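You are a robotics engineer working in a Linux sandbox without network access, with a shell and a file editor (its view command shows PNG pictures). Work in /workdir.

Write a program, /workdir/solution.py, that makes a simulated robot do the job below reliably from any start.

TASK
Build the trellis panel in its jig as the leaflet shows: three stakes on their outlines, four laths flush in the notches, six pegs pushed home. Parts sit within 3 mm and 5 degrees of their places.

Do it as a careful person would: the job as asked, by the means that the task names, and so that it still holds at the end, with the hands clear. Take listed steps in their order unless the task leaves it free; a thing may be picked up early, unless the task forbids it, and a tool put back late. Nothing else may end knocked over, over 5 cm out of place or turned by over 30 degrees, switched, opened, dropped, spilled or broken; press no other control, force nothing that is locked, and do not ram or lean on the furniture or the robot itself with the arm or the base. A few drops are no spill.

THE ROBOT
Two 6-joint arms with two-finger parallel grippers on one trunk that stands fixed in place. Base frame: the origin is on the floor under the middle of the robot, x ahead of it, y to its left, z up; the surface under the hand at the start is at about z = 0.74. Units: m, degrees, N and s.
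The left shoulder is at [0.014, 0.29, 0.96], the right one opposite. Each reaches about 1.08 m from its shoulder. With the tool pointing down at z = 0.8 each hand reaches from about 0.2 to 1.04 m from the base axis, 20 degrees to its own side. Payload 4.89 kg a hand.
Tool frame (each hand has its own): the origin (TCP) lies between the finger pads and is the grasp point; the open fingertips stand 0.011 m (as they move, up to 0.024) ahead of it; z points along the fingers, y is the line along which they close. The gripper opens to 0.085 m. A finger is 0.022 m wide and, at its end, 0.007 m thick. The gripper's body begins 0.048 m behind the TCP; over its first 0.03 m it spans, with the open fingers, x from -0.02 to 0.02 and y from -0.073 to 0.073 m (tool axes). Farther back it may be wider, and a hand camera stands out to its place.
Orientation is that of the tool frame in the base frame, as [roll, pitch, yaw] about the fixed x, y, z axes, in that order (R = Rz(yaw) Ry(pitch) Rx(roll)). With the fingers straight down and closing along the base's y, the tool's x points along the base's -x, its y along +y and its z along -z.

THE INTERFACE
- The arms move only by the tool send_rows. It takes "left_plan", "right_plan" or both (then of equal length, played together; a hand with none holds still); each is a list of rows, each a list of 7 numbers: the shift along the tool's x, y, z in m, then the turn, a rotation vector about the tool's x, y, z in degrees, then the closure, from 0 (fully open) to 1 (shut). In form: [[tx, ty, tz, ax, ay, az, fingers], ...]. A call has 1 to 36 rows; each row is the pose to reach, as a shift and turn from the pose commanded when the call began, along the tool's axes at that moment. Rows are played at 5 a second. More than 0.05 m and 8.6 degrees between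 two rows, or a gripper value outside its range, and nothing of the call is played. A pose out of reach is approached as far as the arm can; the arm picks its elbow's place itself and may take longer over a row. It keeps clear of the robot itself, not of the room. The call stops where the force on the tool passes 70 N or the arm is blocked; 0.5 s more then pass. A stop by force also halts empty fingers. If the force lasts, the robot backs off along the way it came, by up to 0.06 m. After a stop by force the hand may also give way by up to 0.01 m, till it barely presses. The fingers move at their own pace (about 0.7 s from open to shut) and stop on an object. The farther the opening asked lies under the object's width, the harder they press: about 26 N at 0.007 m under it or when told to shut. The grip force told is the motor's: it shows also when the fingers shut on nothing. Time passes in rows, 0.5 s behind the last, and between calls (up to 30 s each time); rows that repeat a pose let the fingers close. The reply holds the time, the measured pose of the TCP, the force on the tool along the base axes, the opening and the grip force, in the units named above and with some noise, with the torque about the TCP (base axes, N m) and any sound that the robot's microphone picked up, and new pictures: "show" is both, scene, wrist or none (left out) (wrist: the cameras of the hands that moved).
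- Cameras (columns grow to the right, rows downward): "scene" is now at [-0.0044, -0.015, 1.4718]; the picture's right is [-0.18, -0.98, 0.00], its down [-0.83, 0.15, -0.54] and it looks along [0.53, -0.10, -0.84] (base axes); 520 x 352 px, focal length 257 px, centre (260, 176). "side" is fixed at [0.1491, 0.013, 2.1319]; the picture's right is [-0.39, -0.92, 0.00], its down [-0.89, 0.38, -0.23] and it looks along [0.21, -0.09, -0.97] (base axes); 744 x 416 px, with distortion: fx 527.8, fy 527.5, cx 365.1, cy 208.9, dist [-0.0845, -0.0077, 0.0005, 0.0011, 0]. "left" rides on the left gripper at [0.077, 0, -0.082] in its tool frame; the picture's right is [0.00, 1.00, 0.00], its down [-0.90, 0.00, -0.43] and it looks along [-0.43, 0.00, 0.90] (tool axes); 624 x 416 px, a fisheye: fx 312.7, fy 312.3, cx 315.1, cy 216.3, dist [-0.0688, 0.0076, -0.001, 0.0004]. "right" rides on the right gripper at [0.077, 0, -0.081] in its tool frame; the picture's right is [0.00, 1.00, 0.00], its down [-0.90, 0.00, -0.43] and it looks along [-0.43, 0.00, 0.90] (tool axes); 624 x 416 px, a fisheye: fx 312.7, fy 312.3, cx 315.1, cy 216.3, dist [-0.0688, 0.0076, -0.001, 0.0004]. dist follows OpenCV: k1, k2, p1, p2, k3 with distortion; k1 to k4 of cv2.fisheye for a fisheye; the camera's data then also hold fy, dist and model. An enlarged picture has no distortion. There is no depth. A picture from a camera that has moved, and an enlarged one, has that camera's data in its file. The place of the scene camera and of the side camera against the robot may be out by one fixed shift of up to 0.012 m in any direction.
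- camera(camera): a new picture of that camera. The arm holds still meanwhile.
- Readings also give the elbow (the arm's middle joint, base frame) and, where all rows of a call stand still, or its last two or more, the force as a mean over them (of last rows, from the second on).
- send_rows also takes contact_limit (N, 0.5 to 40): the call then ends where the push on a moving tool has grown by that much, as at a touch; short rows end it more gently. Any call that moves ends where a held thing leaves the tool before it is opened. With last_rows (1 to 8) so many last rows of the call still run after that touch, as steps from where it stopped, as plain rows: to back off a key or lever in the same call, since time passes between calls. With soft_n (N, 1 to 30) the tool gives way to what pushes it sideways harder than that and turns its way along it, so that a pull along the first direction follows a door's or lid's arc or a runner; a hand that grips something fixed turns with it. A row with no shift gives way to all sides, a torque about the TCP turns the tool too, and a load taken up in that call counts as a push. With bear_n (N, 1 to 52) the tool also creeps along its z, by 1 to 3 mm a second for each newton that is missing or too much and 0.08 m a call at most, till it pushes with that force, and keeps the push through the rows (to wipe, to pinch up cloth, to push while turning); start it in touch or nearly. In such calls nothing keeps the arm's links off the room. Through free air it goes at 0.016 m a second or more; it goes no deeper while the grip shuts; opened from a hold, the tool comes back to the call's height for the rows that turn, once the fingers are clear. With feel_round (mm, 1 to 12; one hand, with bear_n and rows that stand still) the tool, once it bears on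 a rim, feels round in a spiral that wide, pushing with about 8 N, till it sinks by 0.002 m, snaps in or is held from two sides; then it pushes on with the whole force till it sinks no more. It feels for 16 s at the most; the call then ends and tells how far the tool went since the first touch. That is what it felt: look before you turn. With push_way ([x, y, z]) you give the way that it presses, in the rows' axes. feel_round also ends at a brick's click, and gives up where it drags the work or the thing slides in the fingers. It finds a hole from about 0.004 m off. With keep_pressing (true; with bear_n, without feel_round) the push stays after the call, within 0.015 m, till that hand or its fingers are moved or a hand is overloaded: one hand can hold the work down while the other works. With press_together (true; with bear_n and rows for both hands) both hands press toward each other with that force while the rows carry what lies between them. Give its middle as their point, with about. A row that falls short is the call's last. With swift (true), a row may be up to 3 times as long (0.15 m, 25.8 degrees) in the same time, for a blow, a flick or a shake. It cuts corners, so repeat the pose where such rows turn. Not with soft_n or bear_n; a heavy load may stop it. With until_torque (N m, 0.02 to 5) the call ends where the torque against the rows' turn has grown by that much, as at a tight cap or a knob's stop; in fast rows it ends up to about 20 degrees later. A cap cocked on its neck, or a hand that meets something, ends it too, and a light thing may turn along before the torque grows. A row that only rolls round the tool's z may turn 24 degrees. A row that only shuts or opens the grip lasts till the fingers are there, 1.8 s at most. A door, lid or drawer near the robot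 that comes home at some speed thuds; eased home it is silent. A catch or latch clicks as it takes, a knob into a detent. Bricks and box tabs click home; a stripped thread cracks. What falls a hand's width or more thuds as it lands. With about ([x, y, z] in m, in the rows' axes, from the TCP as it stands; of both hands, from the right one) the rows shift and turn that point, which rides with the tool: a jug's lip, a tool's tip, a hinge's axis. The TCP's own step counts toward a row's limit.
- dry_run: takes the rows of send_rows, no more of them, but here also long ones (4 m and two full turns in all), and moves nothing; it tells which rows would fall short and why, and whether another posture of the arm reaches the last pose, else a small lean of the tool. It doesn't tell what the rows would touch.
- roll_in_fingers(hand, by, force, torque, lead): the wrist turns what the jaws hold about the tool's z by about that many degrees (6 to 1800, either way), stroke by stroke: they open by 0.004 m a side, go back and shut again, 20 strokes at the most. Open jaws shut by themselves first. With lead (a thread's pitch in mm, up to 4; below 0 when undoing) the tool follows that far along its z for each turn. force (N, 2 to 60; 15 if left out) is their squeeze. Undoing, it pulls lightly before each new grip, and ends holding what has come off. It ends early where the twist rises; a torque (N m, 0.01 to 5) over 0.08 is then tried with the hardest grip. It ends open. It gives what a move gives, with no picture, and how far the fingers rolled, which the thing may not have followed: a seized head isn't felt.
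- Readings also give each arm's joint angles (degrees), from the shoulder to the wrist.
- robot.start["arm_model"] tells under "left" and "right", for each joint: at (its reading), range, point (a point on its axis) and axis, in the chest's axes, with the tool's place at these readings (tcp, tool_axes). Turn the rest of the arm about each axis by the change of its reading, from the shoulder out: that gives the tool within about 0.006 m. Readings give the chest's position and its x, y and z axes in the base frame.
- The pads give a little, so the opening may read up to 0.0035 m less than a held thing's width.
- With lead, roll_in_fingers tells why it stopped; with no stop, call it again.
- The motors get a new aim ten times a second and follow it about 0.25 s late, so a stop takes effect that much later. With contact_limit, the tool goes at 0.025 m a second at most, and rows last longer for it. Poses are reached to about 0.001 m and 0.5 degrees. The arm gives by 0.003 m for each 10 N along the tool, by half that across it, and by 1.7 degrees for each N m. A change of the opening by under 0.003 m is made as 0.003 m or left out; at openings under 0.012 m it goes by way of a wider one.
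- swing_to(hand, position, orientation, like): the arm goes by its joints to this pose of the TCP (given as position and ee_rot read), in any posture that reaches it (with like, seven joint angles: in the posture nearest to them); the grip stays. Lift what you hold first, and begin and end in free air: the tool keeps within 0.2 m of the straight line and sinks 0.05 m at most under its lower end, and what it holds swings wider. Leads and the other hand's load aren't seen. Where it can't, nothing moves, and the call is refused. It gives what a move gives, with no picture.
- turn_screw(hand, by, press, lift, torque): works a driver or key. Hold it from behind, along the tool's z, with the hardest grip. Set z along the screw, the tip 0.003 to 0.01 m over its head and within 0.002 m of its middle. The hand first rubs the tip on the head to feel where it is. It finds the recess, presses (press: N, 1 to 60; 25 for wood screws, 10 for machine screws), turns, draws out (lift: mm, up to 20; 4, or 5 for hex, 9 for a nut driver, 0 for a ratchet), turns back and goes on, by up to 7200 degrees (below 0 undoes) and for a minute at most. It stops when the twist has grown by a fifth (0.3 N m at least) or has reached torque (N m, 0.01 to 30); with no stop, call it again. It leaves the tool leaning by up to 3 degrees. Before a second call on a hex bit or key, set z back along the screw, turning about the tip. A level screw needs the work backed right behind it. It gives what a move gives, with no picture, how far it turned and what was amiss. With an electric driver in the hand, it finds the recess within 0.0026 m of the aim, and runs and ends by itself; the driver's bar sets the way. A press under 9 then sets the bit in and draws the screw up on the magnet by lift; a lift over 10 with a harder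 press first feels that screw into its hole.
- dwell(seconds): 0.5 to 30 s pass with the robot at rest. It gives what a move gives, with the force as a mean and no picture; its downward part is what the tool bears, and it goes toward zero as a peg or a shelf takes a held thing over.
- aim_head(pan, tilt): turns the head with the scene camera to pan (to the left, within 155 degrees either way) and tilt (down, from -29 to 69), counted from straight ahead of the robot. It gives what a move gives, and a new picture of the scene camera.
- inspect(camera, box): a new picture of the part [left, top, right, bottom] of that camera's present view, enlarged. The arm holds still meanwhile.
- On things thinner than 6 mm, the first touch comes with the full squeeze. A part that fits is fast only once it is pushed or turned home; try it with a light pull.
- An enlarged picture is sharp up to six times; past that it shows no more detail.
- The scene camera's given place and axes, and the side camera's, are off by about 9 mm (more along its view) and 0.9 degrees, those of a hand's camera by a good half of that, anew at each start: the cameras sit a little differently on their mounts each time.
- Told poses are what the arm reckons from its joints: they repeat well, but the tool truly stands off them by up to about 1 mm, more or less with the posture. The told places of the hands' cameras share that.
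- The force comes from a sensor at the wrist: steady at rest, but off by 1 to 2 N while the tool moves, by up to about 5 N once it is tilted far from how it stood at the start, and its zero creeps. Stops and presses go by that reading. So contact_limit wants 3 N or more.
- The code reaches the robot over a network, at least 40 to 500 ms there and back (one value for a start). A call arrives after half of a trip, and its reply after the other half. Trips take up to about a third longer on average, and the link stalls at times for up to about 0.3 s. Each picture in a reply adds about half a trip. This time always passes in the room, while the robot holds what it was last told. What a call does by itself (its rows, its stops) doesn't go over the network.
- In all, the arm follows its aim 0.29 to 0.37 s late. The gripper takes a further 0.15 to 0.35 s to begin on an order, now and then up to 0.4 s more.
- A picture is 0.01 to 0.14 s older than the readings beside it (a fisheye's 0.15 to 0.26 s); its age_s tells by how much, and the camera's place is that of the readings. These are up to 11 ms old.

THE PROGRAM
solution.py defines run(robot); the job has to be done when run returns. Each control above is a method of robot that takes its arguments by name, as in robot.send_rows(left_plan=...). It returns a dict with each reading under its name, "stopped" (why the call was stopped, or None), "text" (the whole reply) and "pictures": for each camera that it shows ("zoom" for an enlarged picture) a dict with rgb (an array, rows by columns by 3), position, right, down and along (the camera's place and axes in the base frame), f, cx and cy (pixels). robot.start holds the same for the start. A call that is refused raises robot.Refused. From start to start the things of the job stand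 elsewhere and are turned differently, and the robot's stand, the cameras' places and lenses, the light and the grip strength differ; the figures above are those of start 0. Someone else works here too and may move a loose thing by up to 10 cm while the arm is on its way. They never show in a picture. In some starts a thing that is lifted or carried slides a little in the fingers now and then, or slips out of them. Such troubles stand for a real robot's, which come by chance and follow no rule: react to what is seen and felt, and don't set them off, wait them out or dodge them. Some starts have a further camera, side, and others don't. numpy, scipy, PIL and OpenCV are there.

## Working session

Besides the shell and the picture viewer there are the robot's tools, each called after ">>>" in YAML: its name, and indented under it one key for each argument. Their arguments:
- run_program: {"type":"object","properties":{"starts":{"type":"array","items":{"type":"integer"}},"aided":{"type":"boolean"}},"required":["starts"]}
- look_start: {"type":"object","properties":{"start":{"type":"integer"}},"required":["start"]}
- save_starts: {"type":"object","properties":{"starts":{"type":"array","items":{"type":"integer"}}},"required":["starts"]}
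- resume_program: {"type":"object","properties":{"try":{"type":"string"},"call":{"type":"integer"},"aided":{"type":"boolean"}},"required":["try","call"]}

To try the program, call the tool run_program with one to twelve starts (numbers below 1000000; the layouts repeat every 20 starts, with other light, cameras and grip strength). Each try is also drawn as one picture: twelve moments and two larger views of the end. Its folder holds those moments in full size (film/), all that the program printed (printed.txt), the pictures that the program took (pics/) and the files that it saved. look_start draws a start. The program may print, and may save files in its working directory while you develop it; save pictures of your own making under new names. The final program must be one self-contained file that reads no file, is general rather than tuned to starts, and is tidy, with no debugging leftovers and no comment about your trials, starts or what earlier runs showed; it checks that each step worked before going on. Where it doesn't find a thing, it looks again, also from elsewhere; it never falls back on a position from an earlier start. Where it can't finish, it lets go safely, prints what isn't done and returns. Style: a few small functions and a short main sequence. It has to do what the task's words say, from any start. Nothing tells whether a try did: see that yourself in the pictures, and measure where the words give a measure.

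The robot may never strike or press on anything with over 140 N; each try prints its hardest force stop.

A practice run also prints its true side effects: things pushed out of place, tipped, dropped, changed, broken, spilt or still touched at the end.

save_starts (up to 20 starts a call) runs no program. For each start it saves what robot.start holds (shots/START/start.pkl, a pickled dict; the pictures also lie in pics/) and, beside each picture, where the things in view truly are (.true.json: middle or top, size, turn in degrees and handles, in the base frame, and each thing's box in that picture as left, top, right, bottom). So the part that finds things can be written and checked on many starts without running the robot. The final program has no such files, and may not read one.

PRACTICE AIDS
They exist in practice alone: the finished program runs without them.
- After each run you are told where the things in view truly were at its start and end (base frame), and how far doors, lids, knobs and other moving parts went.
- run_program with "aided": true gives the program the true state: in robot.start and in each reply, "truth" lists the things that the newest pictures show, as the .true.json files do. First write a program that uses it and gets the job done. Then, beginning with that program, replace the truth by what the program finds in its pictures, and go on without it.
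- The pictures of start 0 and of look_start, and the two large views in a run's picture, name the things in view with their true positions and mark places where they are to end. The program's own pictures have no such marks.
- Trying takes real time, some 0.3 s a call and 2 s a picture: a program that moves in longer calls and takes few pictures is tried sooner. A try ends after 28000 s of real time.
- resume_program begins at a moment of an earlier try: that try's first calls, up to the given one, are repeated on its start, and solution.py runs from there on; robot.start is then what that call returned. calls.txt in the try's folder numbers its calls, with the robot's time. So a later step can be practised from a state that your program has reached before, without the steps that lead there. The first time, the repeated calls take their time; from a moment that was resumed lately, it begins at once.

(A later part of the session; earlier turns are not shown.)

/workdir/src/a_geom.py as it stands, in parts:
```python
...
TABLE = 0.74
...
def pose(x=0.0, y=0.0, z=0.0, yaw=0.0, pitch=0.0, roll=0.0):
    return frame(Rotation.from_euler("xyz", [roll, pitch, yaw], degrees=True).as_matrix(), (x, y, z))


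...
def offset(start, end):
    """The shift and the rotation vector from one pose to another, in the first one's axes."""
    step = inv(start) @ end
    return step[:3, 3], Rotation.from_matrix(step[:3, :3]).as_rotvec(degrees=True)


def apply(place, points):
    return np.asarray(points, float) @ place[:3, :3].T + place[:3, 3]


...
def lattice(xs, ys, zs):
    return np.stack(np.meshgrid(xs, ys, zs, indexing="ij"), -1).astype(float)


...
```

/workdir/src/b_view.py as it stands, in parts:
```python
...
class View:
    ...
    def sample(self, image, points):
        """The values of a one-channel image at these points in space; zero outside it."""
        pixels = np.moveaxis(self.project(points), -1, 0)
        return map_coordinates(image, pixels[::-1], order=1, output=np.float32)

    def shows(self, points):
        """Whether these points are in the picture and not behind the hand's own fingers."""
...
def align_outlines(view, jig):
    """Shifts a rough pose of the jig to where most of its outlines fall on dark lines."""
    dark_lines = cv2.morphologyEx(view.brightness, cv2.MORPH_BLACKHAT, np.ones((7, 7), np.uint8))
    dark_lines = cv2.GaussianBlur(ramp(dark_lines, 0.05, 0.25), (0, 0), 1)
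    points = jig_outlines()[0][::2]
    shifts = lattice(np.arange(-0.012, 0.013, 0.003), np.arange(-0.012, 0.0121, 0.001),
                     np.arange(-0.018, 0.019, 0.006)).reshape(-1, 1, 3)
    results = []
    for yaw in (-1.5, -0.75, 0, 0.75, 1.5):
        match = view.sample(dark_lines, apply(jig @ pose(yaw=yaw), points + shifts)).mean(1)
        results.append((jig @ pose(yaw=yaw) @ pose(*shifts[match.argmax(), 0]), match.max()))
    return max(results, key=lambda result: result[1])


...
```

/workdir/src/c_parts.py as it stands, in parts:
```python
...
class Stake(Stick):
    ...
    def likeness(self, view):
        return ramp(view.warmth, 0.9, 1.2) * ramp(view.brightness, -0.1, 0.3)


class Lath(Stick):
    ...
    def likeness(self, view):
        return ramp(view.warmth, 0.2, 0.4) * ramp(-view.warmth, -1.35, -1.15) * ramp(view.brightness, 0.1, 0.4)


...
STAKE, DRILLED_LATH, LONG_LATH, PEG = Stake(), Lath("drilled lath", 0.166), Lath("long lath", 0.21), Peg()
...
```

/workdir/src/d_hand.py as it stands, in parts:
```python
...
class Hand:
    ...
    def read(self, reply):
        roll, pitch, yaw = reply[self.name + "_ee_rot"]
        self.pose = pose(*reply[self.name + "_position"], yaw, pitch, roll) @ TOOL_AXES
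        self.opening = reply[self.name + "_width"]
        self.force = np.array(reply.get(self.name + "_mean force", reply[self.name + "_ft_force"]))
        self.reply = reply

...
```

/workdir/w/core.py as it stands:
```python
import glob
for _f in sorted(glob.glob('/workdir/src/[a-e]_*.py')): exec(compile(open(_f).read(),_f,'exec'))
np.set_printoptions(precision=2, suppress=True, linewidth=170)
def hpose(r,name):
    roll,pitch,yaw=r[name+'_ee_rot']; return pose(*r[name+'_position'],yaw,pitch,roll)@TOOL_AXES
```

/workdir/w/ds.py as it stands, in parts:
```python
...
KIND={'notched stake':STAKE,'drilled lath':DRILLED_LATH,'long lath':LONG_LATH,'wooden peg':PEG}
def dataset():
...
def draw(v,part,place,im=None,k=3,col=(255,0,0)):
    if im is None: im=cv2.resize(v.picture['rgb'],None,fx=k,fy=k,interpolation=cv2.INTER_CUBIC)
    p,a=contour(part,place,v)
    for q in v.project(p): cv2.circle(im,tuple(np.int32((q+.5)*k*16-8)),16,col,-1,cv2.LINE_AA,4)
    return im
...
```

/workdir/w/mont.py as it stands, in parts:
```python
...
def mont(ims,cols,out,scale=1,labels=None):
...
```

```bash
cd /workdir; python - <<'E'
s=open('src/b_view.py').read()
s=s.replace('''lattice(np.arange(-0.012, 0.013, 0.003), np.arange(-0.012, 0.0121, 0.001),
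                     np.arange(-0.018, 0.019, 0.006))''','''lattice(np.arange(-0.021, 0.022, 0.003), np.arange(-0.018, 0.0181, 0.001),
                     np.arange(-0.018, 0.019, 0.006))''')
open('src/b_view.py','w').write(s)
E
cat >> src/c_parts.py <<'E'


def overhead(view, image, cell):
    """The image as a map of the table round the camera, and the map's points."""
    span = np.arange(-1.3, 1.3, cell / (view.camera[2, 3] - TABLE)) * (view.camera[2, 3] - TABLE)
    points = lattice(view.camera[0, 3] + span, view.camera[1, 3] + span, [TABLE + 0.014])[:, :, 0]
    return view.sample(image, points), points


def peaks(score, least, apart):
    """The cells of a map's local maxima."""
    highest = cv2.dilate(score, np.ones((apart, apart), np.uint8))
    return [tuple(cell) for cell in np.argwhere((score > least) & (score >= highest))]


def mean_of(region):
    return np.float32(region / region.sum())


def spot_sticks(view, stick):
    """Rough poses of what may be such sticks, with scores."""
    image, points = overhead(view, stick.likeness(view), 0.003)
    half = stick.length / 2
    patch = lattice(*[0.003 * np.arange(-(count := int(half / 0.003) + 9), count + 1)] * 2, [0])[:, :, 0]
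    yaws, scores = np.arange(0, 180, 2.5), []
    for yaw in yaws:
        along, across, _ = np.moveaxis(abs(apply(pose(yaw=-yaw), patch)), -1, 0)
        kernel = (mean_of((along < half) & (across < 0.008)) - 0.7 * mean_of((along < half) & (abs(across - 0.02) < 0.004))
                  - 0.4 * mean_of((abs(along - half - 0.013) < 0.009) & (across < 0.008)))
        scores.append(cv2.filter2D(image, -1, kernel))
    best, turn = np.max(scores, 0), yaws[np.argmax(scores, 0)]
    return [(pose(*points[cell][:2], TABLE + 0.008, turn[cell]), best[cell]) for cell in peaks(best, 0.5, 11)]


def spot_pegs(view):
    """Rough poses of what may be pegs, with scores."""
    image, points = overhead(view, PEG.likeness(view), 0.0015)
    radius = norm(lattice(*[0.0015 * np.arange(-14, 15)] * 2, [0])[:, :, 0], axis=-1)
    score = cv2.filter2D(image, -1, mean_of(radius < 0.0068) - 1.3 * mean_of(abs(radius - 0.017) < 0.004))
    return [(pose(*points[cell]), score[cell]) for cell in peaks(score, 0.45, 9)]
E
cd w; rm C2.pkl; cat > t3.py <<'E'
from ds import *; import time,sys
for s,h,j,T,V in dataset():
    for n,v in V:
        if n!='survey': continue
        o=[]
        for nm,part in KIND.items():
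            C=spot_pegs(v) if part is PEG else spot_sticks(v,part)
            tr=[t for t in T if t['name']==nm]
            good=[];bad=[]
            for p,sc in C:
                d=min(norm(p[:2,3]-t['centre'][:2]) for t in tr)
                (good if d<.015 else bad).append(int(sc*100) if d<.015 else '%d@%d,%d'%(sc*100,*(p[:2,3]-j[:2,3])*1000))
            o.append('%s %s %s'%(part.name[:2],sorted(good),' '.join(bad)))
        print(s,h[0],' | '.join(o),flush=True)
E
time python t3.py
```

```text
0 left [ 547.33 -139.6   756.27] 90.13190236666439 0.8772357723577235 [ 85.03  96.53 108.19]
0 l st [76, 76] 70@-224,-125 70@-224,-122 70@-224,-119 70@-224,-116 70@-224,-113 70@-224,-110 70@-224,-107 70@-224,-104 70@-224,-101 70@-224,-98 65@-167,-89 60@-128,-113 59@-128,-59 | dr [95, 95] 50@-317,-119 50@-284,75 53@-284,102 54@-284,507 81@-164,234 81@-116,234 60@0,165 80@54,351 59@78,-23 80@99,366 63@216,147 | lo [99, 99] 55@-323,594 59@-320,27 50@-281,78 52@-281,498 77@-152,318 56@-77,-2 51@-5,162 50@75,-8 78@108,213 50@216,126 52@216,168 | pe [] 59@-263,597 60@-225,-94 55@-218,18 46@-179,597 47@-170,25 68@-167,-50 79@-164,-125 47@-144,597 51@-126,597 63@-125,-77 53@-123,-2 49@-99,597 47@-57,597 45@-44,597 45@-36,597 45@-23,597 47@-5,597 48@186,598 49@239,487 53@246,37 61@324,487
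0 l st [] 80@-125,-128 | dr [94] 62@0,165 81@48,351 80@93,363 51@222,141 58@366,-71 52@513,480 | lo [99] 63@-80,-2 53@-14,162 57@78,-2 77@108,207 77@111,201 | pe [] 69@-161,-74 60@-158,-53 60@-128,597 60@-119,-79 55@-119,-4 57@-116,-103 55@-116,-49 50@-116,-28 53@-116,27 55@-116,51 48@-54,597 47@-44,597 49@-32,597 48@-15,597 48@9,597 47@225,597 46@254,-100 47@254,223 47@257,-25 51@258,597 50@270,597 57@287,-76 47@293,597 47@305,597 50@309,-22 50@339,597 48@344,171 70@356,432 53@359,597 55@384,597 49@509,-10 56@525,57
0 l st [92, 93, 95] 51@-233,-270 69@-230,-117 71@-170,0 51@-167,-150 51@-128,-102 69@-128,50 | dr [94] 52@-320,437 50@-317,-417 52@-284,-177 52@-281,-210 56@-281,209 52@-224,236 81@-164,236 81@-116,239 58@-38,-270 55@-20,-345 58@-20,-270 57@-8,170 51@0,-138 81@51,356 52@75,287 80@99,368 55@261,-195 53@291,-207 62@315,182 | lo [99, 100] 57@-320,293 58@-317,-267 51@-281,-216 55@-281,233 57@-203,236 77@-155,323 60@-74,5 64@81,5 52@288,173 | pe [64, 80, 88, 90, 92, 93] 52@-235,-317 47@-233,-242 49@-232,222 49@-188,326 45@-136,296 46@-127,-147 49@-122,288 47@-121,224 46@-97,224 78@-94,-255 60@-88,270 52@-80,-285 46@-62,224 62@-46,-255 52@-44,225 50@-29,-335 49@-29,-287 64@-25,320 48@-2,324 51@21,-285 51@22,-335 72@28,-257 53@33,335 54@64,269 53@81,236 48@81,350 51@87,222 50@109,357 58@159,372 55@238,-264 52@244,185 52@280,-182 65@289,-261 48@301,47 49@306,-3 56@307,-263 52@307,86 60@321,-194 45@321,120
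0 right [ 548.17 -138.85  754.43] 90.07547157834543 0.8780487804878049 [73.26 86.87 99.68]
0 r st [77, 77, 95] 54@-232,-271 62@-175,91 64@-172,7 64@-130,55 64@-127,130 | dr [] 64@-319,-4 53@-286,-478 55@-280,-436 50@-280,4 57@-37,-337 57@-37,-262 52@1,-202 68@1,-166 64@100,-490 63@208,112 63@208,115 63@208,118 63@208,121 63@208,124 63@208,127 63@208,130 | lo [] 60@-316,-10 50@-298,-511 50@-286,-460 50@-277,-424 54@-76,7 59@-7,-163 60@16,-163 50@79,-475 51@79,4 50@100,-490 50@208,91 50@208,94 50@208,97 50@208,100 50@208,103 50@208,106 50@208,109 50@208,112 50@208,115 50@208,118 50@208,121 50@208,124 50@208,127 50@208,130 67@316,-178 | pe [82, 85, 94, 95, 96, 96] 51@-372,-698 45@-357,-719 47@-345,-737 61@-258,-595 50@-232,-595 51@-169,46 45@-166,-26 54@-130,19 48@-127,-172 55@-124,94 45@-36,-595 46@-30,-275 51@-28,-325 54@-10,-595 50@13,-595 55@40,-595 50@79,-595 48@107,-595 51@124,-595 67@133,132 51@146,-595 54@169,-595 49@245,-59 45@278,-130 58@278,-37 47@281,-148 52@284,-272 53@289,-292 46@293,-502 54@299,-328 51@317,-139 52@317,-119 45@317,-88 55@317,-40
0 r st [] 84@-127,131 66@-124,62 | dr [] 54@1,-204 60@1,-168 51@229,-108 52@307,-180 50@391,68 | lo [] 60@-76,5 53@-13,-171 53@-10,-171 53@-7,-171 53@-4,-171 53@-1,-171 53@1,-171 53@4,-171 53@7,-171 53@10,-171 53@13,-171 54@76,5 50@226,-87 52@298,-36 60@304,-177 60@307,-177 60@310,-177 56@325,-357 52@373,47 51@415,-114 | pe [76, 80, 81, 85] 73@-170,83 57@-161,49 74@-139,133 53@-128,-594 57@-116,-52 51@-116,20 54@-116,95 46@-115,-13 48@-115,61 49@-113,-595 49@-106,-595 49@-98,-595 50@-89,-595 50@-70,-594 49@-47,-594 50@-16,-595 48@-4,-594 50@33,-594 45@72,-594 45@84,-594 46@135,-594 66@141,125 46@168,-594 54@195,-595 53@226,-595 51@247,-595 48@255,-45 49@264,64 49@277,-595 49@283,68 45@295,-595 62@303,-522 45@304,-4 52@315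,-567 58@327,-594 47@511,-33
0 r st [93, 95, 96] 53@-232,-268 69@-172,1 | dr [96] 60@-283,190 55@-280,-145 81@-163,235 80@-115,235 58@-31,-346 58@-28,-346 58@-22,-271 54@-13,169 60@-7,-169 57@1,142 79@49,352 79@97,367 50@259,-190 52@274,226 | lo [96, 99] 52@-307,211 57@-286,214 51@-280,-193 50@-280,-139 53@-214,232 80@-157,319 55@-76,4 52@-10,139 62@79,4 | pe [63, 84, 85, 86, 89, 89] 49@-374,-385 50@-344,-439 74@-89,-254 51@-88,268 62@-65,-254 46@-47,222 63@-40,-254 56@-26,318 51@-10,-253 47@-5,319 77@27,-254 45@43,334 48@126,135 47@156,369 58@286,22 48@298,51 59@318,-190
1 left [697.87 -40.31 752.94] 89.88694884429583 0.8804878048780488 [60.24 73.32 83.92]
1 l st [77, 78, 92] 62@-221,-97 62@-221,-52 69@-128,73 66@-125,-73 64@-125,-49 | dr [96, 96] 54@-278,427 53@-278,478 82@-86,361 82@-56,247 56@-53,439 81@-41,364 81@-11,247 53@-5,139 62@0,-139 63@0,169 56@0,205 57@75,124 70@90,487 70@183,-100 61@222,193 55@321,88 | lo [99, 99, 99] 52@-281,478 51@-278,415 51@-74,1 79@-68,301 79@-65,301 79@-62,301 64@-62,505 79@-59,301 79@-56,301 76@-56,463 79@-53,301 79@-50,301 79@-47,301 79@-44,301 79@-41,301 79@-38,301 79@-35,301 79@-32,301 53@-14,-139 56@-11,172 50@-5,202 52@9,145 50@12,202 57@15,-139 56@15,172 65@69,124 54@72,475 54@90,487 54@120,508 73@183,-121 59@321,250 | pe [74] 64@-383,-89 62@-259,595 48@-227,595 47@-217,595 48@-202,595 48@-194,595 45@-164,595 45@-151,595 46@-55,595 46@-11,595 46@51,444 48@75,106 46@108,595 48@132,595 46@142,595 46@226,96 66@322,190 72@322,483
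1 l st [] 74@-122,-98 | dr [96] 56@-56,438 64@-14,303 73@-14,366 91@-11,246 73@-11,366 59@-2,-140 59@0,168 57@0,204 68@282,117 51@312,243 52@360,-2 60@522,87 64@522,510 | lo [57, 72, 72, 72, 72, 72] 59@-77,3 50@-71,300 65@-62,507 75@-59,465 50@-53,300 50@-50,300 50@-47,300 57@-20,363 72@-17,246 72@-14,246 50@-14,303 72@-11,246 72@-8,246 72@-5,246 72@-2,246 50@3,300 50@6,300 50@9,300 54@12,-140 52@12,168 50@12,300 57@12,366 50@15,300 50@18,300 52@75,3 53@264,129 54@294,108 55@309,246 51@504,510 51@507,87 | pe [82] 61@-185,-87 62@-170,-63 57@-128,596 50@-116,83 56@-114,-45 52@-114,27 48@-114,60 48@-113,-14 50@-111,-120 53@-111,-87 46@-95,596 46@-45,596 65@353,432 49@369,218 49@399,212 65@524,191 67@524,402
1 l st [93, 94, 96] 69@-221,59 51@-218,-96 58@-179,20 71@-128,77 52@-125,-75 | dr [96] 50@-317,431 52@-278,-174 60@-278,-138 58@-278,152 79@-86,362 81@-56,248 58@-38,-264 79@-38,368 57@-20,-342 81@-8,248 66@-2,-165 64@-2,167 50@69,173 74@249,-168 59@315,215 | lo [99, 99] 50@-317,287 50@-296,-189 55@-278,-159 56@-275,182 55@-74,5 80@-65,305 80@-62,305 80@-59,305 80@-56,305 80@-53,305 80@-50,305 80@-47,305 80@-44,305 80@-41,305 80@-38,305 80@-35,305 80@-32,305 55@-8,-168 53@-8,167 58@78,-180 62@81,5 54@81,182 60@240,-165 | pe [91, 91, 92, 94, 97] 60@-376,-387 49@-350,413 46@-343,-438 52@-332,442 64@-155,338 46@-128,235 61@-125,287 48@-112,235 60@-101,344 74@-91,-250 55@-89,287 62@-80,346 52@-77,235 57@-67,287 61@-56,-250 52@-55,235 96@-49,398 60@-44,349 64@-38,-252 60@-34,287 63@-23,350 53@-17,235 63@-11,-252 59@-8,287 64@1,-252 52@3,233 58@7,353 61@22,287 78@25,-252 68@25,355 51@54,233 48@274,62 74@319,-75 52@319,47 54@319,85
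1 right [698.11 -40.65 754.95] 89.91056484765447 0.8796747967479674 [70.1  82.03 96.39]
1 r st [73, 77, 80] 59@-224,64 57@-224,139 57@-221,100 53@-218,-97 61@-179,22 63@-179,142 63@-131,154 71@-128,4 63@-128,85 53@-125,-73 | dr [] 56@-281,-391 61@-278,-346 56@-38,-337 57@-38,-262 57@-35,-262 57@-32,-262 57@-29,-262 57@-26,-262 57@-23,-262 57@-20,-262 50@-5,-133 50@0,157 51@93,-481 60@237,-151 51@300,-142 50@327,-142 | lo [] 59@-281,-370 55@-74,7 63@78,7 54@279,-154 53@315,-142 | pe [50, 91, 93, 95, 95, 96] 55@-398,142 61@-261,-593 51@-233,-593 59@-218,102 48@-216,-163 51@-216,28 55@-207,-593 70@-180,-86 65@-177,106 48@-176,31 50@-155,-593 66@-128,123 62@-126,49 51@-122,-593 58@-122,-142 49@-99,-593 49@-81,-323 50@-81,-275 50@-72,-593 51@-50,-593 56@-30,-325 52@-30,-275 52@-15,-595 51@15,-595 47@20,-325 48@20,-275 52@63,-595 51@95,-595 55@119,-595 52@144,-595 48@332,-440 53@332,-166
1 r st [] 70@-129,82 66@-129,157 54@-126,7 68@-126,112 | dr [] 60@0,-166 50@0,157 62@200,-64 53@461,-361 55@464,-253 50@479,-202 51@482,-412 51@494,-430 58@530,-475 55@530,-136 | lo [] 62@-78,7 52@-15,-163 52@2,-163 52@5,-163 52@8,-163 52@11,-163 52@14,-163 57@77,7 60@203,-43 51@263,-100 53@461,-364 51@464,-238 | pe [95, 95] 63@-169,122 67@-166,74 67@-145,-594 53@-120,125 53@-118,-594 52@-118,50 57@-118,158 50@-117,-22 47@-117,89 45@-115,17 49@-114,-58 51@-82,-594 54@-72,-594 53@-46,-594 48@-37,-274 47@-36,-324 48@-36,-274 49@-30,-594 56@-4,-594 46@14,-276 48@29,-594 47@50,-594 53@71,-594 48@100,-594 50@113,-594 52@128,-595 51@139,-595 52@151,-595 54@164,-595 54@199,-595 67@203,-150 55@206,-595 52@229,-595 54@262,-595 55@274,-595 51@302,-595 65@314,-568 54@325,-594
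1 r st [90, 92, 95] 70@-221,57 53@-218,-98 56@-179,-20 69@-176,132 72@-128,78 56@-125,-77 | dr [95] 61@-284,-140 61@-281,168 81@-86,360 81@-56,246 64@-53,432 80@-41,366 58@-38,-269 58@-35,-269 58@-32,-269 58@-29,-269 58@-26,-269 58@-23,-269 55@-20,-347 81@-8,249 58@-2,-167 60@-2,165 53@66,165 64@237,-164 53@267,-59 55@333,-179 | lo [99, 100, 100] 56@-281,-164 59@-281,189 56@-77,3 78@-68,300 78@-65,300 78@-62,300 78@-59,300 78@-56,300 78@-53,300 53@-53,456 78@-50,300 78@-47,300 78@-44,300 78@-41,300 78@-38,300 78@-35,300 78@-32,300 53@-11,165 52@9,168 63@78,3 50@213,-155 57@264,-80 51@333,-173 | pe [92, 94, 95, 96, 98] 45@-350,459 47@-278,-54 71@-155,339 64@-127,288 50@-118,236 60@-107,344 77@-94,-254 53@-92,287 61@-83,345 51@-76,234 63@-74,-254 56@-71,287 48@-55,234 61@-50,348 97@-50,399 63@-46,-255 62@-35,-255 51@-32,288 51@-31,-284 49@-29,-333 51@-29,-284 63@-22,351 64@-17,-255 58@-16,288 49@-14,234 48@1,234 62@13,354 46@21,-335 46@21,-284 53@22,288 77@27,-255 68@27,356 45@37,234 49@58,234 48@210,-191 46@235,-140 48@270,-150 47@307,-161
2 left [597.58   9.64 753.53] 90.05158208400933 0.8821138211382114 [ 87.48 106.5  129.78]
2 l st [76, 77, 82] 62@-222,-91 60@-222,-55 64@-222,-19 62@-219,-145 64@-168,-88 65@-168,-49 65@-165,-139 63@-126,-106 | dr [96, 97] 51@-321,-124 50@-282,49 54@-282,427 53@-279,469 82@-99,262 82@-54,259 56@-6,139 51@-3,169 50@0,-145 59@0,205 81@26,421 68@71,133 81@74,415 72@107,499 54@152,34 50@161,226 56@221,133 59@233,250 | lo [99, 99] 54@-330,25 51@-285,490 51@-282,463 80@-174,346 77@-147,352 53@-75,1 54@-15,202 54@-12,202 54@-9,202 54@-6,202 54@-3,202 54@8,151 79@47,352 79@50,352 79@59,349 56@62,133 79@62,349 79@65,349 64@65,469 79@68,349 56@77,1 56@86,124 56@122,508 51@140,-52 57@326,112 | pe [] 54@-375,-84 55@-333,-145 51@-285,170 66@-261,595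 50@-234,595 53@-219,595 51@-195,595 45@-19,595 48@76,115 46@131,595 46@217,109 89@326,485
2 l st [] 76@-125,-110 | dr [96] 67@-23,261 53@0,-146 60@0,165 61@0,201 81@24,420 80@72,414 51@249,246 51@252,246 70@291,483 50@348,18 | lo [52, 52, 52, 52, 99] 59@-77,0 52@-59,261 52@-56,261 52@-53,261 52@-50,261 52@-23,261 54@-14,201 54@-11,201 54@-8,201 54@-5,201 54@-2,201 54@0,201 52@3,261 52@6,165 52@6,261 52@24,261 79@45,351 79@48,351 79@60,348 79@63,348 79@66,348 55@75,0 59@246,249 52@249,141 54@261,462 54@291,483 54@321,504 58@522,495 57@525,105 58@525,495 | pe [] 63@-178,-95 54@-154,-59 57@-154,-27 54@-136,594 48@-115,-101 55@-115,-78 50@-115,-3 52@-115,69 48@-113,-119 45@-113,-44 46@-112,594 47@-85,594 48@-74,594 46@-52,594 47@-38,594 48@-5,594 47@43,594 48@88,593 64@250,161 66@270,114 55@276,221 56@285,102 57@297,216 52@324,77 65@354,432 46@373,-104
2 l st [94, 94, 96] 51@-226,145 | dr [92, 93] 50@-319,-427 62@-280,-157 58@-280,139 81@-97,262 79@-52,262 58@-37,-265 58@-34,-265 58@-31,-265 58@-28,-265 58@-25,-265 57@-22,-346 58@-22,-265 64@-4,-166 66@-4,166 68@28,418 65@70,-166 67@70,172 67@73,415 64@205,-169 56@220,175 50@238,-181 52@325,-193 | lo [87, 99] 55@-280,-178 55@-277,160 59@-184,343 74@-145,349 54@-76,4 55@-1,169 56@10,-169 77@58,349 77@76,346 64@79,4 62@82,-175 62@82,181 53@205,-166 62@325,-187 51@325,199 | pe [87, 90, 91, 91, 92, 92] 46@-381,402 54@-376,-383 48@-276,-71 51@-234,321 51@-180,328 48@-166,250 51@-142,334 54@-121,337 49@-117,249 49@-99,247 60@-90,343 64@-64,-253 49@-57,246 49@-40,246 63@-33,405 69@-13,346 65@-10,-253 51@4,244 61@7,403 49@13,244 60@17,340 64@22,402 74@26,-253 60@38,336 54@49,141 64@83,397 51@89,327 55@130,319 60@134,393
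2 right [597.57   9.7  751.44] 89.8807954202373 0.8813008130081301 [ 93.92 112.32 137.44]
2 r st [73, 77, 79] 75@-225,145 71@-222,-1 66@-174,145 67@-171,73 72@-168,-4 50@-126,-97 61@-126,55 59@-126,85 59@-126,145 | dr [] 52@-318,130 51@-303,-58 53@-288,-481 53@-285,-55 53@-279,-448 56@-39,-337 57@-39,-262 57@-36,-262 57@-33,-262 57@-30,-262 57@-27,-262 57@-24,-262 50@-3,-88 66@0,-169 50@0,97 72@0,145 55@152,46 54@161,88 51@218,-121 63@227,-151 53@308,-91 | lo [] 51@-318,-586 52@-318,-16 50@-297,-511 50@-291,-484 51@-285,-40 53@-75,4 60@-15,145 56@-9,-169 62@11,145 55@14,-169 62@14,145 52@74,7 62@161,70 61@209,-154 58@224,-121 54@326,-91 | pe [93, 93, 95, 96, 97, 98] 52@-278,-177 57@-260,-591 46@-231,-591 64@-222,107 62@-218,34 45@-216,-150 46@-203,-591 45@-174,-591 52@-173,35 68@-173,109 50@-164,-37 54@-159,-154 45@-149,-591 47@-126,-172 54@-125,17 61@-123,91 51@-81,-324 51@-81,-274 48@-78,-591 48@-66,-591 47@-57,-591 48@-35,-591 53@-32,-274 57@-30,-324 47@-20,-592 50@20,-324 46@20,-276 47@36,-592 48@75,-592 48@99,-592 52@132,-592 54@282,-274 48@285,-291 45@288,-498
2 r st [] 62@-125,82 80@-125,139 80@-125,142 | dr [] 61@0,-166 50@0,-133 50@0,-91 66@0,142 54@3,-202 58@147,-67 73@267,-121 63@282,-490 55@333,-16 55@525,-502 | lo [] 57@-77,4 57@-20,142 51@-14,-163 51@-11,-163 51@-8,-163 51@-5,-163 51@-2,-163 51@0,-163 51@3,-163 57@12,142 54@75,4 56@150,-49 58@243,-130 50@255,-469 57@285,-109 55@522,-100 55@525,-100 | pe [83] 59@-167,88 51@-158,57 58@-134,142 58@-133,-590 53@-116,93 53@-115,19 53@-113,-52 46@-113,-29 49@-113,-11 49@-113,58 55@-113,123 48@-98,-592 52@-71,-590 52@-62,-590 48@-37,-590 46@-35,-323 49@-25,-590 51@-2,-590 45@15,-323 45@15,-275 48@40,-590 47@67,-590 49@127,-592 49@138,-592 49@150,-592 69@157,-152 49@159,-592 50@172,-592 55@180,-140 47@196,103 48@201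,-130 52@214,-592 53@229,-592 55@267,-592 48@298,-592 53@310,-565 54@321,-590 46@507,-311 46@507,-293 52@525,-440 55@525,-167
2 r st [89, 93, 94] 52@-225,144 69@-222,-14 67@-174,69 50@-126,-104 | dr [93, 93] 51@-318,432 53@-285,189 57@-282,-158 58@-279,153 80@-96,261 80@-54,258 57@-39,-266 57@-36,-266 57@-33,-266 57@-30,-266 57@-27,-266 57@-24,-266 55@-21,-341 57@-21,-266 61@-6,-167 64@-6,168 50@0,-89 50@0,99 75@29,414 52@56,-170 73@62,177 74@71,411 59@206,-173 52@218,9 53@221,180 50@233,-107 52@236,-185 57@278,-44 54@326,-194 | lo [95, 99] 50@-321,-290 52@-285,210 50@-282,-215 53@-282,-182 55@-279,177 58@-183,342 73@-144,348 54@-78,3 51@-27,165 52@11,162 51@32,171 75@59,345 61@74,186 62@77,6 75@77,342 63@221,-176 55@287,-191 54@326,-191 58@326,204 | pe [90, 90, 91, 92, 95, 96] 68@-234,321 60@-201,326 60@-192,327 63@-180,329 55@-167,249 53@-155,249 64@-126,336 51@-117,248 77@-95,-251 52@-95,248 68@-89,341 46@-81,-330 47@-81,-281 63@-63,-251 52@-59,246 63@-50,-251 69@-44,405 52@-42,245 64@-38,-251 47@-32,-330 49@-32,-281 67@-32,404 63@-15,-251 76@-14,345 65@6,401 54@14,243 48@18,-281 59@23,338 77@24,-252 65@24,399 64@36,335 50@38,141 64@60,396 62@77,327 67@83,395 61@95,324 69@128,318 75@137,390 48@206,-198 55@311,0 58@326,-131 58@326,134
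< truncated lines 25-104 >
...41,-112 67@-138,40 | dr [95, 95] 53@-318,421 53@-285,202 81@-159,367 80@-114,367 56@-39,-268 56@-36,-268 56@-33,-268 56@-30,-268 56@-27,-268 56@-24,-268 55@-21,-343 56@-21,-268 58@-9,-163 51@0,97 60@0,142 59@212,-118 50@263,-130 50@290,-133 59@323,244 59@326,244 | lo [99] 56@-318,277 52@-285,220 76@-108,274 58@-78,4 52@-12,139 52@-9,139 78@26,439 78@29,439 78@32,439 78@35,439 78@38,439 78@41,439 78@44,439 78@47,439 78@50,439 78@53,439 78@56,439 78@59,439 64@77,1 66@236,-124 54@275,-130 74@323,244 53@326,-130 74@326,244 | pe [85, 87, 87, 93, 95] 56@-281,-150 74@-228,355 61@-209,353 55@-179,-235 66@-173,352 51@-170,220 63@-155,352 45@-132,82 48@-123,248 64@-111,350 73@-95,-253 63@-92,350 49@-81,-331 53@-81,-282 50@-77,278 56@-63,-253 46@-47,299 75@-41,347 77@-36,418 57@-30,-331 47@-30,-282 64@-2,418 65@15,418 47@20,-330 47@20,-282 69@26,-253 48@44,158 63@53,418 64@75,419 74@110,419 47@182,-72 47@183,-90 45@227,104 56@236,133 50@246,161 53@267,217 56@326,26 58@326,74
15 left [597.75 -90.07 754.  ] 90.01290601647702 0.8804878048780488 [ 75.48  89.02 105.  ]
15 l st [78, 81, 90] 68@-240,-135 70@-174,35 50@-168,-135 63@-120,-117 62@-120,-75 | dr [95, 95] 52@-321,-114 53@-285,494 54@-282,452 78@-195,383 82@-138,392 50@0,-93 65@0,164 53@2,203 80@68,488 77@104,515 57@176,-84 64@221,191 | lo [95, 97] 56@-324,32 51@-321,593 50@-288,473 52@-282,500 77@-123,302 77@-96,299 77@-93,299 56@-75,0 58@-12,167 57@17,167 50@44,356 77@71,293 60@80,-3 58@176,-99 55@212,-135 50@221,185 50@224,212 59@311,257 | pe [] 51@-282,161 59@-280,187 57@-261,595 65@-240,-108 56@-237,-33 50@-222,154 55@-166,-13 64@-124,-82 56@-117,-7 66@-4,436 50@257,77 54@317,481
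15 l st [59] 77@-121,-77 | dr [95] 50@-1,-92 50@-1,141 61@-1,165 56@1,204 81@64,486 80@103,513 50@310,249 51@376,-5 54@391,-26 | lo [99] 62@-79,0 51@7,447 51@13,162 50@43,357 77@67,300 77@70,294 57@76,0 51@322,246 56@415,-134 | pe [] 50@-161,-88 65@-157,-41 54@-131,594 58@-112,-83 51@-110,-106 57@-110,-8 51@-109,-47 58@-109,64 50@-107,22 52@-107,45 53@-106,100 45@-28,594 48@201,-134 50@217,-49 49@259,-22 45@262,-116 45@264,595 45@295,595 61@352,430 46@352,594 46@360,594 61@373,225 58@406,217 48@456,79 53@517,81
15 l st [91, 92, 92] 70@-234,18 73@-174,33 71@-117,45 | dr [94, 95] 51@-321,-413 50@-282,-191 56@-282,192 79@-138,393 57@-39,-269 55@-21,-344 57@-21,-269 55@-3,-167 60@-3,168 56@2,-134 68@239,-158 61@269,-167 54@281,-95 51@287,180 | lo [82] 51@-324,-269 55@-282,213 77@-114,303 77@-87,300 56@-78,3 52@44,360 76@62,315 64@80,6 67@239,-158 | pe [87, 94, 95, 96] 68@-279,-98 60@-279,114 76@-252,366 65@-233,367 65@-197,372 61@-179,292 67@-174,373 68@-143,376 60@-141,289 59@-125,289 67@-120,378 77@-93,-254 58@-84,286 48@-81,-334 49@-80,-283 63@-69,-254 77@-68,384 58@-66,285 63@-57,-254 63@-38,-254 66@-32,282 63@-30,-254 49@-29,-334 45@-29,-284 77@-3,430 48@20,-334 55@24,363 55@26,447 78@27,-254 56@39,330 57@45,313 55@62,277 53@69,261 64@87,225 86@149,-419 49@219,-127 49@249,-221 51@254,-137 47@291,-149
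15 right [598.25 -90.98 753.67] 89.86695433251826 0.8804878048780488 [ 81.48  97.32 117.65]
15 r st [81, 81, 81] 71@-233,21 66@-230,69 66@-230,141 65@-176,141 65@-119,51 61@-116,81 64@-116,141 | dr [] 52@-281,-470 56@-281,-407 56@-38,-335 56@-38,-263 56@-35,-263 56@-32,-263 56@-29,-263 56@-26,-263 56@-23,-263 68@0,-167 60@0,141 73@201,87 58@246,-149 | lo [] 62@-335,-8 50@-281,-470 52@-281,-416 53@-77,6 53@-20,141 59@-11,-167 52@3,141 59@15,-167 52@21,141 55@78,6 58@198,63 72@204,141 61@261,-149 | pe [85, 87, 91, 93, 95, 97] 53@-380,90 48@-377,-683 56@-284,-174 59@-281,-195 58@-280,-204 45@-277,-252 45@-236,-593 45@-229,-11 50@-224,63 56@-178,83 48@-169,8 45@-122,-176 49@-121,14 58@-115,89 46@-82,-323 48@-82,-275 46@-79,-593 59@-31,-323 53@-31,-275 47@-28,-593 46@19,-323 46@37,-594 45@75,-594 46@102,-594 48@120,-594 47@138,-594 46@160,-594 45@232,-494 69@285,-275 60@288,-288 46@291,-498 60@291,-299 67@304,-342
15 r st [] 76@-116,81 | dr [] 60@-2,-167 65@-2,144 58@186,-56 54@234,-101 52@300,-62 51@366,9 52@396,93 58@513,-83 | lo [] 57@-77,6 55@-20,144 52@-14,-167 52@-11,-167 52@-8,-167 52@-5,-167 52@-2,-167 52@0,-167 52@3,-167 52@6,-167 58@6,144 52@9,-167 58@9,144 52@12,-167 53@75,6 56@189,-38 51@252,-89 52@291,-65 51@333,-29 | pe [86, 92, 95] 54@-177,84 49@-171,99 51@-162,48 52@-161,36 56@-141,-596 56@-110,-97 53@-110,-59 48@-108,15 46@-107,-17 53@-107,88 48@-105,52 52@-104,121 47@-71,-596 49@-38,-325 45@158,-596 49@183,-596 64@185,-142 47@222,-596 46@234,79 49@246,-50 58@246,109 53@254,-596 59@255,112 53@281,-596 46@303,-341 50@315,-571 56@317,-386 59@329,-593
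15 r st [91, 92, 94] 70@-235,18 53@-121,-110 | dr [95, 97] 50@-283,-191 60@-283,183 56@-178,387 75@-136,390 57@-37,-269 57@-34,-269 57@-31,-269 57@-28,-269 57@-25,-269 57@-22,-344 57@-22,-269 62@-7,-167 59@-1,168 50@1,-89 50@1,99 53@1,138 65@241,-161 60@271,-170 51@280,-98 62@307,225 58@310,-173 | lo [75] 51@-304,204 57@-283,207 80@-97,300 57@-76,3 54@46,354 81@70,294 63@79,0 67@241,-161 | pe [86, 90, 94, 95] 52@-382,393 59@-282,104 65@-279,-84 63@-277,-74 61@-246,363 57@-193,369 53@-177,291 57@-174,371 59@-139,374 50@-138,288 52@-124,287 51@-121,-150 59@-118,375 74@-94,-254 52@-85,284 47@-81,-333 53@-81,-282 61@-81,380 63@-76,-254 60@-64,381 50@-63,282 61@-54,-254 61@-43,-254 56@-31,281 58@-30,-333 57@-30,-282 58@-10,-254 76@0,426 52@19,-333 51@20,-284 74@25,-254 56@26,443 46@28,359 49@41,326 49@47,312 47@64,276 46@71,258 82@146,-419 57@220,-129 56@223,-110 54@227,-83 49@233,-195 53@233,-51 54@236,-24 53@253,-140 47@257,-119 51@260,-89 51@266,-59 52@266,71 46@272,-29 53@290,-150 50@299,-96 45@301,-129 58@304,89 49@305,-65 53@305,-32 50@307,-56 63@307,54 60@320,113 47@320,150
18 left [ 747.2  -140.31  755.26] 89.91772086243682 0.8373983739837398 [54.65 67.11 78.59]
18 l st [76, 76, 77] 67@-243,-152 64@-186,-113 62@-186,-65 65@-144,-152 66@-144,-107 | dr [85, 95] 55@-300,105 56@-282,96 56@-279,411 53@-279,477 81@-81,357 80@-33,243 50@-30,165 82@-30,363 50@-3,96 56@0,168 82@11,237 53@134,3 53@143,-26 64@161,-107 | lo [99, 99] 50@-306,84 51@-285,498 53@-282,78 52@-282,474 53@-279,423 78@-81,294 56@-75,0 67@-24,507 67@-3,495 62@80,-2 51@176,-125 64@203,234 | pe [] 63@-282,185 55@-261,597 49@-236,146 59@-234,-117 47@-234,-42 48@-180,-78 54@-140,-69 55@164,-84 50@230,104 52@285,125 49@332,483 46@336,416
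18 l st [] 68@-187,-150 68@-187,-147 68@-187,-144 68@-187,-141 68@-187,-138 68@-187,-135 68@-187,-132 68@-187,-129 67@-145,-120 76@-145,-45 74@-142,-15 | dr [96] 63@-58,296 63@-55,296 97@-34,362 80@-28,242 60@-1,164 80@10,236 50@136,-15 50@304,317 56@310,23 50@361,134 | lo [77, 77, 77, 77, 77, 98] 59@-79,0 77@-19,365 77@-16,365 53@-13,164 77@-13,365 77@-10,365 78@10,485 60@76,0 52@322,317 | pe [] 57@-178,-79 71@-178,-6 62@-176,-49 53@-167,598 54@-148,-150 58@-137,-70 47@-136,-109 47@-131,2 52@-121,169 52@144,-84 54@151,-64 47@160,-34 45@163,-112 46@168,-9 50@177,23 50@192,-123 55@201,-87 50@210,-55 45@219,-28 47@223,55 45@262,595 51@264,175 45@273,-111 45@298,595 45@339,593 63@354,428 80@363,191 51@384,107 50@405,299 49@460,202
18 l st [92, 96, 97] 70@-188,47 | dr [96] 59@-284,197 60@-281,-105 79@-80,362 81@-35,248 80@-32,368 57@-23,-345 59@-23,-270 59@-8,170 59@-5,-168 81@12,242 57@189,-81 66@234,-96 52@261,-24 55@279,-33 | lo [99, 99] 57@-284,215 51@-281,-168 54@-281,-129 80@-104,296 56@-74,5 80@-74,299 64@78,5 75@210,-87 50@255,-102 | pe [88, 91, 91, 91, 91, 95] 47@-162,278 60@-146,341 59@-134,342 52@-126,279 50@-108,281 52@-105,240 58@-98,345 76@-92,-254 61@-75,347 55@-68,284 52@-50,234 53@-48,285 64@-47,-254 60@-41,348 54@-36,233 59@-29,350 64@-18,-254 57@-15,287 47@8,227 57@18,353 49@23,225 78@26,-255 74@29,456 60@33,354 72@54,438 47@72,219 47@165,-51 47@194,-59 56@194,50 46@212,-192 50@227,-65 45@233,144 52@240,-14 48@269,134 50@288,161
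18 right [ 747.93 -141.2   751.05] 89.94793008312097 0.8813008130081301 [58.92 71.76 81.92]
18 r st [76, 77, 79] 75@-240,-52 64@-240,34 62@-240,109 63@-189,55 62@-189,136 67@-138,61 68@-135,136 | dr [] 52@-327,-10 50@-318,121 51@-288,-487 52@-276,-445 56@-42,-262 56@-39,-337 56@-24,-262 56@-21,-262 50@-6,-88 52@-3,136 69@0,-166 60@158,13 | lo [] 60@-318,-16 58@-315,-574 54@-78,4 59@14,-166 54@74,4 57@161,49 | pe [88, 89, 90, 91, 93, 94] 56@-258,-590 46@-234,-20 53@-234,52 50@-214,-590 48@-193,-590 59@-184,90 49@-181,16 47@-180,-172 51@-147,-164 53@-141,24 62@-132,97 47@-123,-590 48@-75,-590 47@-49,-590 55@-31,-323 51@-31,-275 50@-24,-590 50@-3,-590 48@40,-590 49@59,-590 49@73,-592 47@95,-590 49@118,-590 49@140,-592 49@187,72 51@232,-490 46@236,-76 66@280,-274 57@284,-292 48@287,-497 57@287,-302 56@290,-311 62@299,-340 60@316,-389
18 r st [] 75@-134,127 75@-134,130 75@-134,133 75@-134,136 | dr [] 62@0,-166 51@0,-133 51@0,-88 50@0,97 58@141,10 56@204,-85 54@507,-70 | lo [] 61@-77,4 53@-14,-163 53@-11,-163 53@-8,-163 53@-5,-163 53@-2,-163 53@15,-163 60@75,4 57@147,31 54@273,76 | pe [87, 94] 58@-129,-592 61@-128,-22 62@-126,-4 58@-125,26 53@-123,98 59@-122,65 46@-92,-592 47@-69,-591 47@-60,-591 45@-47,-591 49@-36,-324 47@-35,-276 45@-21,-592 45@-9,-592 46@14,-324 47@14,-276 52@123,-70 48@167,-592 50@191,-592 49@212,137 46@227,-592 52@258,-592 50@276,-592 45@291,-297 50@297,-592 48@297,-318 51@305,-348 54@312,-264 48@315,-567 60@315,-384 49@321,-406 58@326,-589 45@329,-321
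18 r st [91, 96, 96] 69@-188,48 50@-134,114 | dr [97] 53@-311,-422 52@-281,-170 59@-278,189 79@-77,357 82@-35,243 80@-32,363 57@-26,-266 56@-23,-341 57@-23,-266 61@-8,-167 51@0,-89 51@0,96 58@0,138 81@9,237 57@186,-80 59@222,195 51@252,-101 52@309,237 | lo [99, 99] 51@-320,282 57@-317,-278 50@-278,-212 57@-278,210 79@-107,291 79@-80,294 53@-77,3 51@15,138 64@78,0 55@207,-89 55@249,-98 | pe [91, 91, 91, 92, 92, 95] 45@-277,108 53@-163,275 68@-146,336 54@-127,276 49@-110,237 55@-107,278 58@-100,341 74@-94,-251 48@-92,236 65@-76,342 64@-71,-251 52@-71,279 52@-49,281 58@-43,344 53@-41,230 64@-35,-252 62@-20,345 57@-17,282 62@-14,-251 48@-2,225 47@19,222 74@24,-251 66@31,350 93@51,437 52@162,-50 47@166,-33 50@190,-56 53@190,50 53@223,-63 49@226,-189 45@235,224 50@238,-11 51@265,134 45@283,222 51@285,161 46@304,186
19 left [548.01   9.92 753.3 ] 90.14529813616458 0.8829268292682927 [ 89.89 108.12 123.36]
19 l st [78, 78, 87] 64@-242,-102 65@-242,-81 65@-239,-27 56@-173,-123 60@-173,-60 62@-125,-111 61@-125,-75 | dr [95, 95] 53@-287,488 54@-281,437 82@-92,362 82@-50,233 82@-47,365 81@-5,233 50@0,-90 66@0,167 57@180,-15 | lo [99, 100, 100] 54@-329,14 50@-323,581 52@-281,479 76@-137,308 76@-122,305 57@-74,2 76@-71,488 58@-5,164 55@78,5 50@189,-36 | pe [86] 56@-262,595 55@-241,-43 47@-239,-117 45@-233,29 45@-230,215 63@-169,-97 60@-169,-24 49@-169,49 63@-127,-73 47@-125,1 45@-37,595 47@225,-114 55@265,68
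19 l st [] 85@-127,-128 68@-124,-71 | dr [95] 51@-40,432 69@-28,366 69@-25,366 69@-22,366 69@-19,366 69@-16,366 69@-13,366 94@-4,228 61@1,165 55@418,-71 | lo [54, 54, 54, 54, 75] 62@-76,0 77@-70,486 54@-55,366 62@-55,456 54@-52,366 54@-49,366 54@-28,366 54@-25,366 54@-22,366 54@-19,366 54@-16,366 54@-13,366 53@-4,168 53@-1,168 54@7,366 54@10,366 75@13,228 54@13,366 75@16,228 54@16,366 75@19,228 54@19,366 75@22,228 54@22,366 54@25,366 57@76,0 56@229,186 | pe [90] 50@-177,-84 54@-160,-98 61@-159,-48 50@-136,594 59@-115,-75 55@-115,-2 49@-114,-128 51@-114,-99 51@-114,-42 51@-114,35 56@-114,68 45@-31,594 53@-22,408 56@158,191 45@166,-128 55@187,-113 48@187,6 49@214,-36 82@253,2 45@265,596 46@302,596 46@352,596 64@355,435 47@368,596 47@383,596
19 l st [94, 94, 95] 53@-243,-75 70@-177,98 52@-174,-54 69@-129,50 52@-126,-105 | dr [97] 53@-285,191 51@-282,-201 52@-282,-165 58@-279,155 79@-93,365 82@-51,233 80@-48,368 58@-36,-267 58@-33,-267 57@-30,-345 58@-30,-267 57@-27,-345 58@-27,-267 57@-24,-345 58@-24,-267 57@-21,-345 58@-21,-267 82@-6,233 60@-3,-168 60@-3,167 56@0,-135 50@0,-90 | lo [99, 100] 50@-321,275 57@-279,179 78@-135,308 54@-75,2 50@8,170 61@80,5 | pe [87, 90, 91, 92, 92, 93] 53@-372,-372 64@-278,-100 59@-276,-82 57@-210,308 52@-177,302 68@-165,346 54@-158,298 61@-146,347 50@-122,220 52@-117,290 65@-108,349 55@-101,287 76@-92,-253 61@-87,349 64@-74,-253 50@-69,220 60@-66,280 62@-56,350 46@-56,439 51@-50,220 60@-44,350 64@-38,-253 61@-33,350 80@-30,403 49@-12,220 63@-5,-252 48@5,220 68@20,353 66@27,-253 48@242,-12 52@266,-229
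19 right [547.76   9.81 752.24] 89.99037721370998 0.8821138211382114 [ 87.96 107.71 123.52]
19 r st [73, 74, 76] 52@-241,-77 65@-238,84 58@-238,129 65@-175,9 62@-175,105 73@-127,-14 64@-127,57 65@-127,132 | dr [] 50@-313,-590 51@-313,126 54@-286,-485 58@-283,-56 56@-40,-263 55@-37,-335 56@-22,-263 67@1,-167 52@175,33 54@211,-215 | lo [] 60@-316,-17 63@-313,-566 51@-295,-512 55@-283,-35 55@-76,6 57@-1,-170 53@73,9 51@232,-215 | pe [79, 83, 90, 92, 93, 95] 60@-256,-590 55@-240,-140 46@-235,-25 57@-234,48 59@-234,121 51@-211,-590 52@-186,-590 59@-174,67 65@-171,-122 48@-171,-5 48@-153,-592 66@-129,93 50@-127,-172 62@-126,18 46@-118,-590 49@-100,-590 46@-81,-323 50@-81,-275 49@-72,-590 50@-61,-590 49@-34,-590 53@-31,-323 49@-30,-275 51@-16,-592 49@19,-592 51@44,-592 49@88,-592 52@110,-592 52@137,-592 50@155,-592 68@283,-274 46@287,-499 57@292,-307 57@295,-317 53@301,-337 64@314,-376
19 r st [] 53@-124,64 81@-124,133 | dr [] 51@-1,97 61@1,-166 64@142,-139 52@223,-214 53@379,40 55@403,133 54@430,-103 | lo [] 59@-76,4 57@76,7 60@142,-118 60@217,-211 60@220,-211 60@223,-211 60@226,-211 60@229,-211 60@232,-211 60@235,-211 53@424,-106 | pe [84, 87, 95] 70@-162,71 60@-130,-591 53@-118,94 53@-117,20 51@-115,56 47@-114,-46 48@-114,-12 49@-88,-591 52@-63,-591 48@-40,-591 46@-36,-324 46@-36,-276 50@-7,-591 46@14,-324 47@14,-276 48@19,-591 46@65,-591 51@127,-591 50@149,-591 49@175,-591 64@176,-222 53@206,-592 52@226,-592 47@248,-148 56@253,-592 52@281,-592 45@301,-528 48@305,-345 54@311,-562 53@320,-397 58@326,-589
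19 r st [92, 94, 95] 54@-241,-75 69@-175,98 52@-172,-57 51@-127,-105 68@-127,50 | dr [93] 51@-313,-414 54@-286,218 53@-280,-219 53@-280,-201 53@-280,170 80@-94,362 80@-52,233 79@-49,365 57@-40,-267 56@-22,-342 57@-22,-267 59@-10,170 59@-4,-168 82@-4,233 | lo [98, 100, 100] 60@-316,-270 58@-316,278 53@-283,224 51@-280,-225 76@-133,305 52@-79,5 58@28,230 60@76,5 51@76,191 54@211,188 | pe [87, 90, 92, 92, 93, 93] 54@-209,306 55@-175,300 75@-164,344 52@-155,296 49@-122,218 55@-121,290 68@-106,347 55@-98,285 78@-94,-252 60@-86,347 48@-80,-332 48@-80,-281 46@-73,218 63@-67,-252 62@-65,279 64@-53,-252 51@-53,432 49@-50,218 65@-50,348 65@-43,-252 64@-34,350 49@-31,-332 48@-31,-281 48@-29,-281 82@-28,401 48@-16,218 64@-8,-252 63@4,351 46@7,218 47@19,-332 70@21,351 64@27,-254 46@57,218 50@240,-11 80@315,140
real	2m47.512s
user	2m54.455s
sys	0m1.013s
```

```bash
cd /workdir/w; cat > t4.py <<'E'
from ds import *; import time,sys; from mont import mont
rng=np.random.default_rng(0); E=[];ims=[]
for s,h,j,T,V in dataset():
    if h=='left':
        tr=[t for t in T if 'lath' in t['name']]; vs=[v for n,v in V if n=='lath']
    else:
        tr=[t for t in T if 'stake' in t['name']]; vs=[[v for n,v in V if n=='jig'][2:4]]*3
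    for t,v in zip(tr,vs):
        v=v if isinstance(v,list) else [v]
        part=KIND[t['name']]; P=pose(*t['centre'],t['yaw']); P[2,3]=j[2,3]-.004
        g=P@pose(*rng.normal(0,.002,2),0,rng.normal(0,1))
        if not all(x.shows(P[None,:3,3])[0] for x in v[:1]): continue
        t0=time.time(); f,pts,ok=fit(part,v,g,(.01,.01,.004,3,3,3)); d,a=offset(P,f)
        E.append([h=='left',*d*1000,*a,ok.mean(),time.time()-t0])
        if s in(0,12,18) and t is tr[0]: ims.append(draw(v[0],part,f,k=2))
E=np.array(E)
for k in(0,1): e=E[E[:,0]==k,1:]; print(len(e)); print(e.mean(0));print(e.std(0));print(e.min(0));print(e.max(0))
mont(ims[:4],2,'a.png',.75)
E
time python t4.py
```

```text
4
[ 0.95 -1.78 -2.39 -2.28 -0.51  0.28  0.72  0.07]
[1.52 0.85 2.65 3.75 2.77 0.97 0.04 0.01]
[-0.5  -2.83 -6.67 -7.31 -4.78 -0.63  0.65  0.05]
[ 3.27 -0.75  0.06  2.25  2.98  1.91  0.77  0.08]
64
[-2.55  0.09 10.88  0.44  1.12 -0.03  0.92  0.04]
[6.6  0.46 4.34 2.91 4.34 0.34 0.08 0.01]
[-14.86  -1.11   2.1  -10.25  -9.43  -0.83   0.68   0.03]
[11.57  1.19 18.08  7.74  7.4   0.78  1.    0.05]
real	0m5.275s
user	0m4.951s
sys	0m0.436s
```

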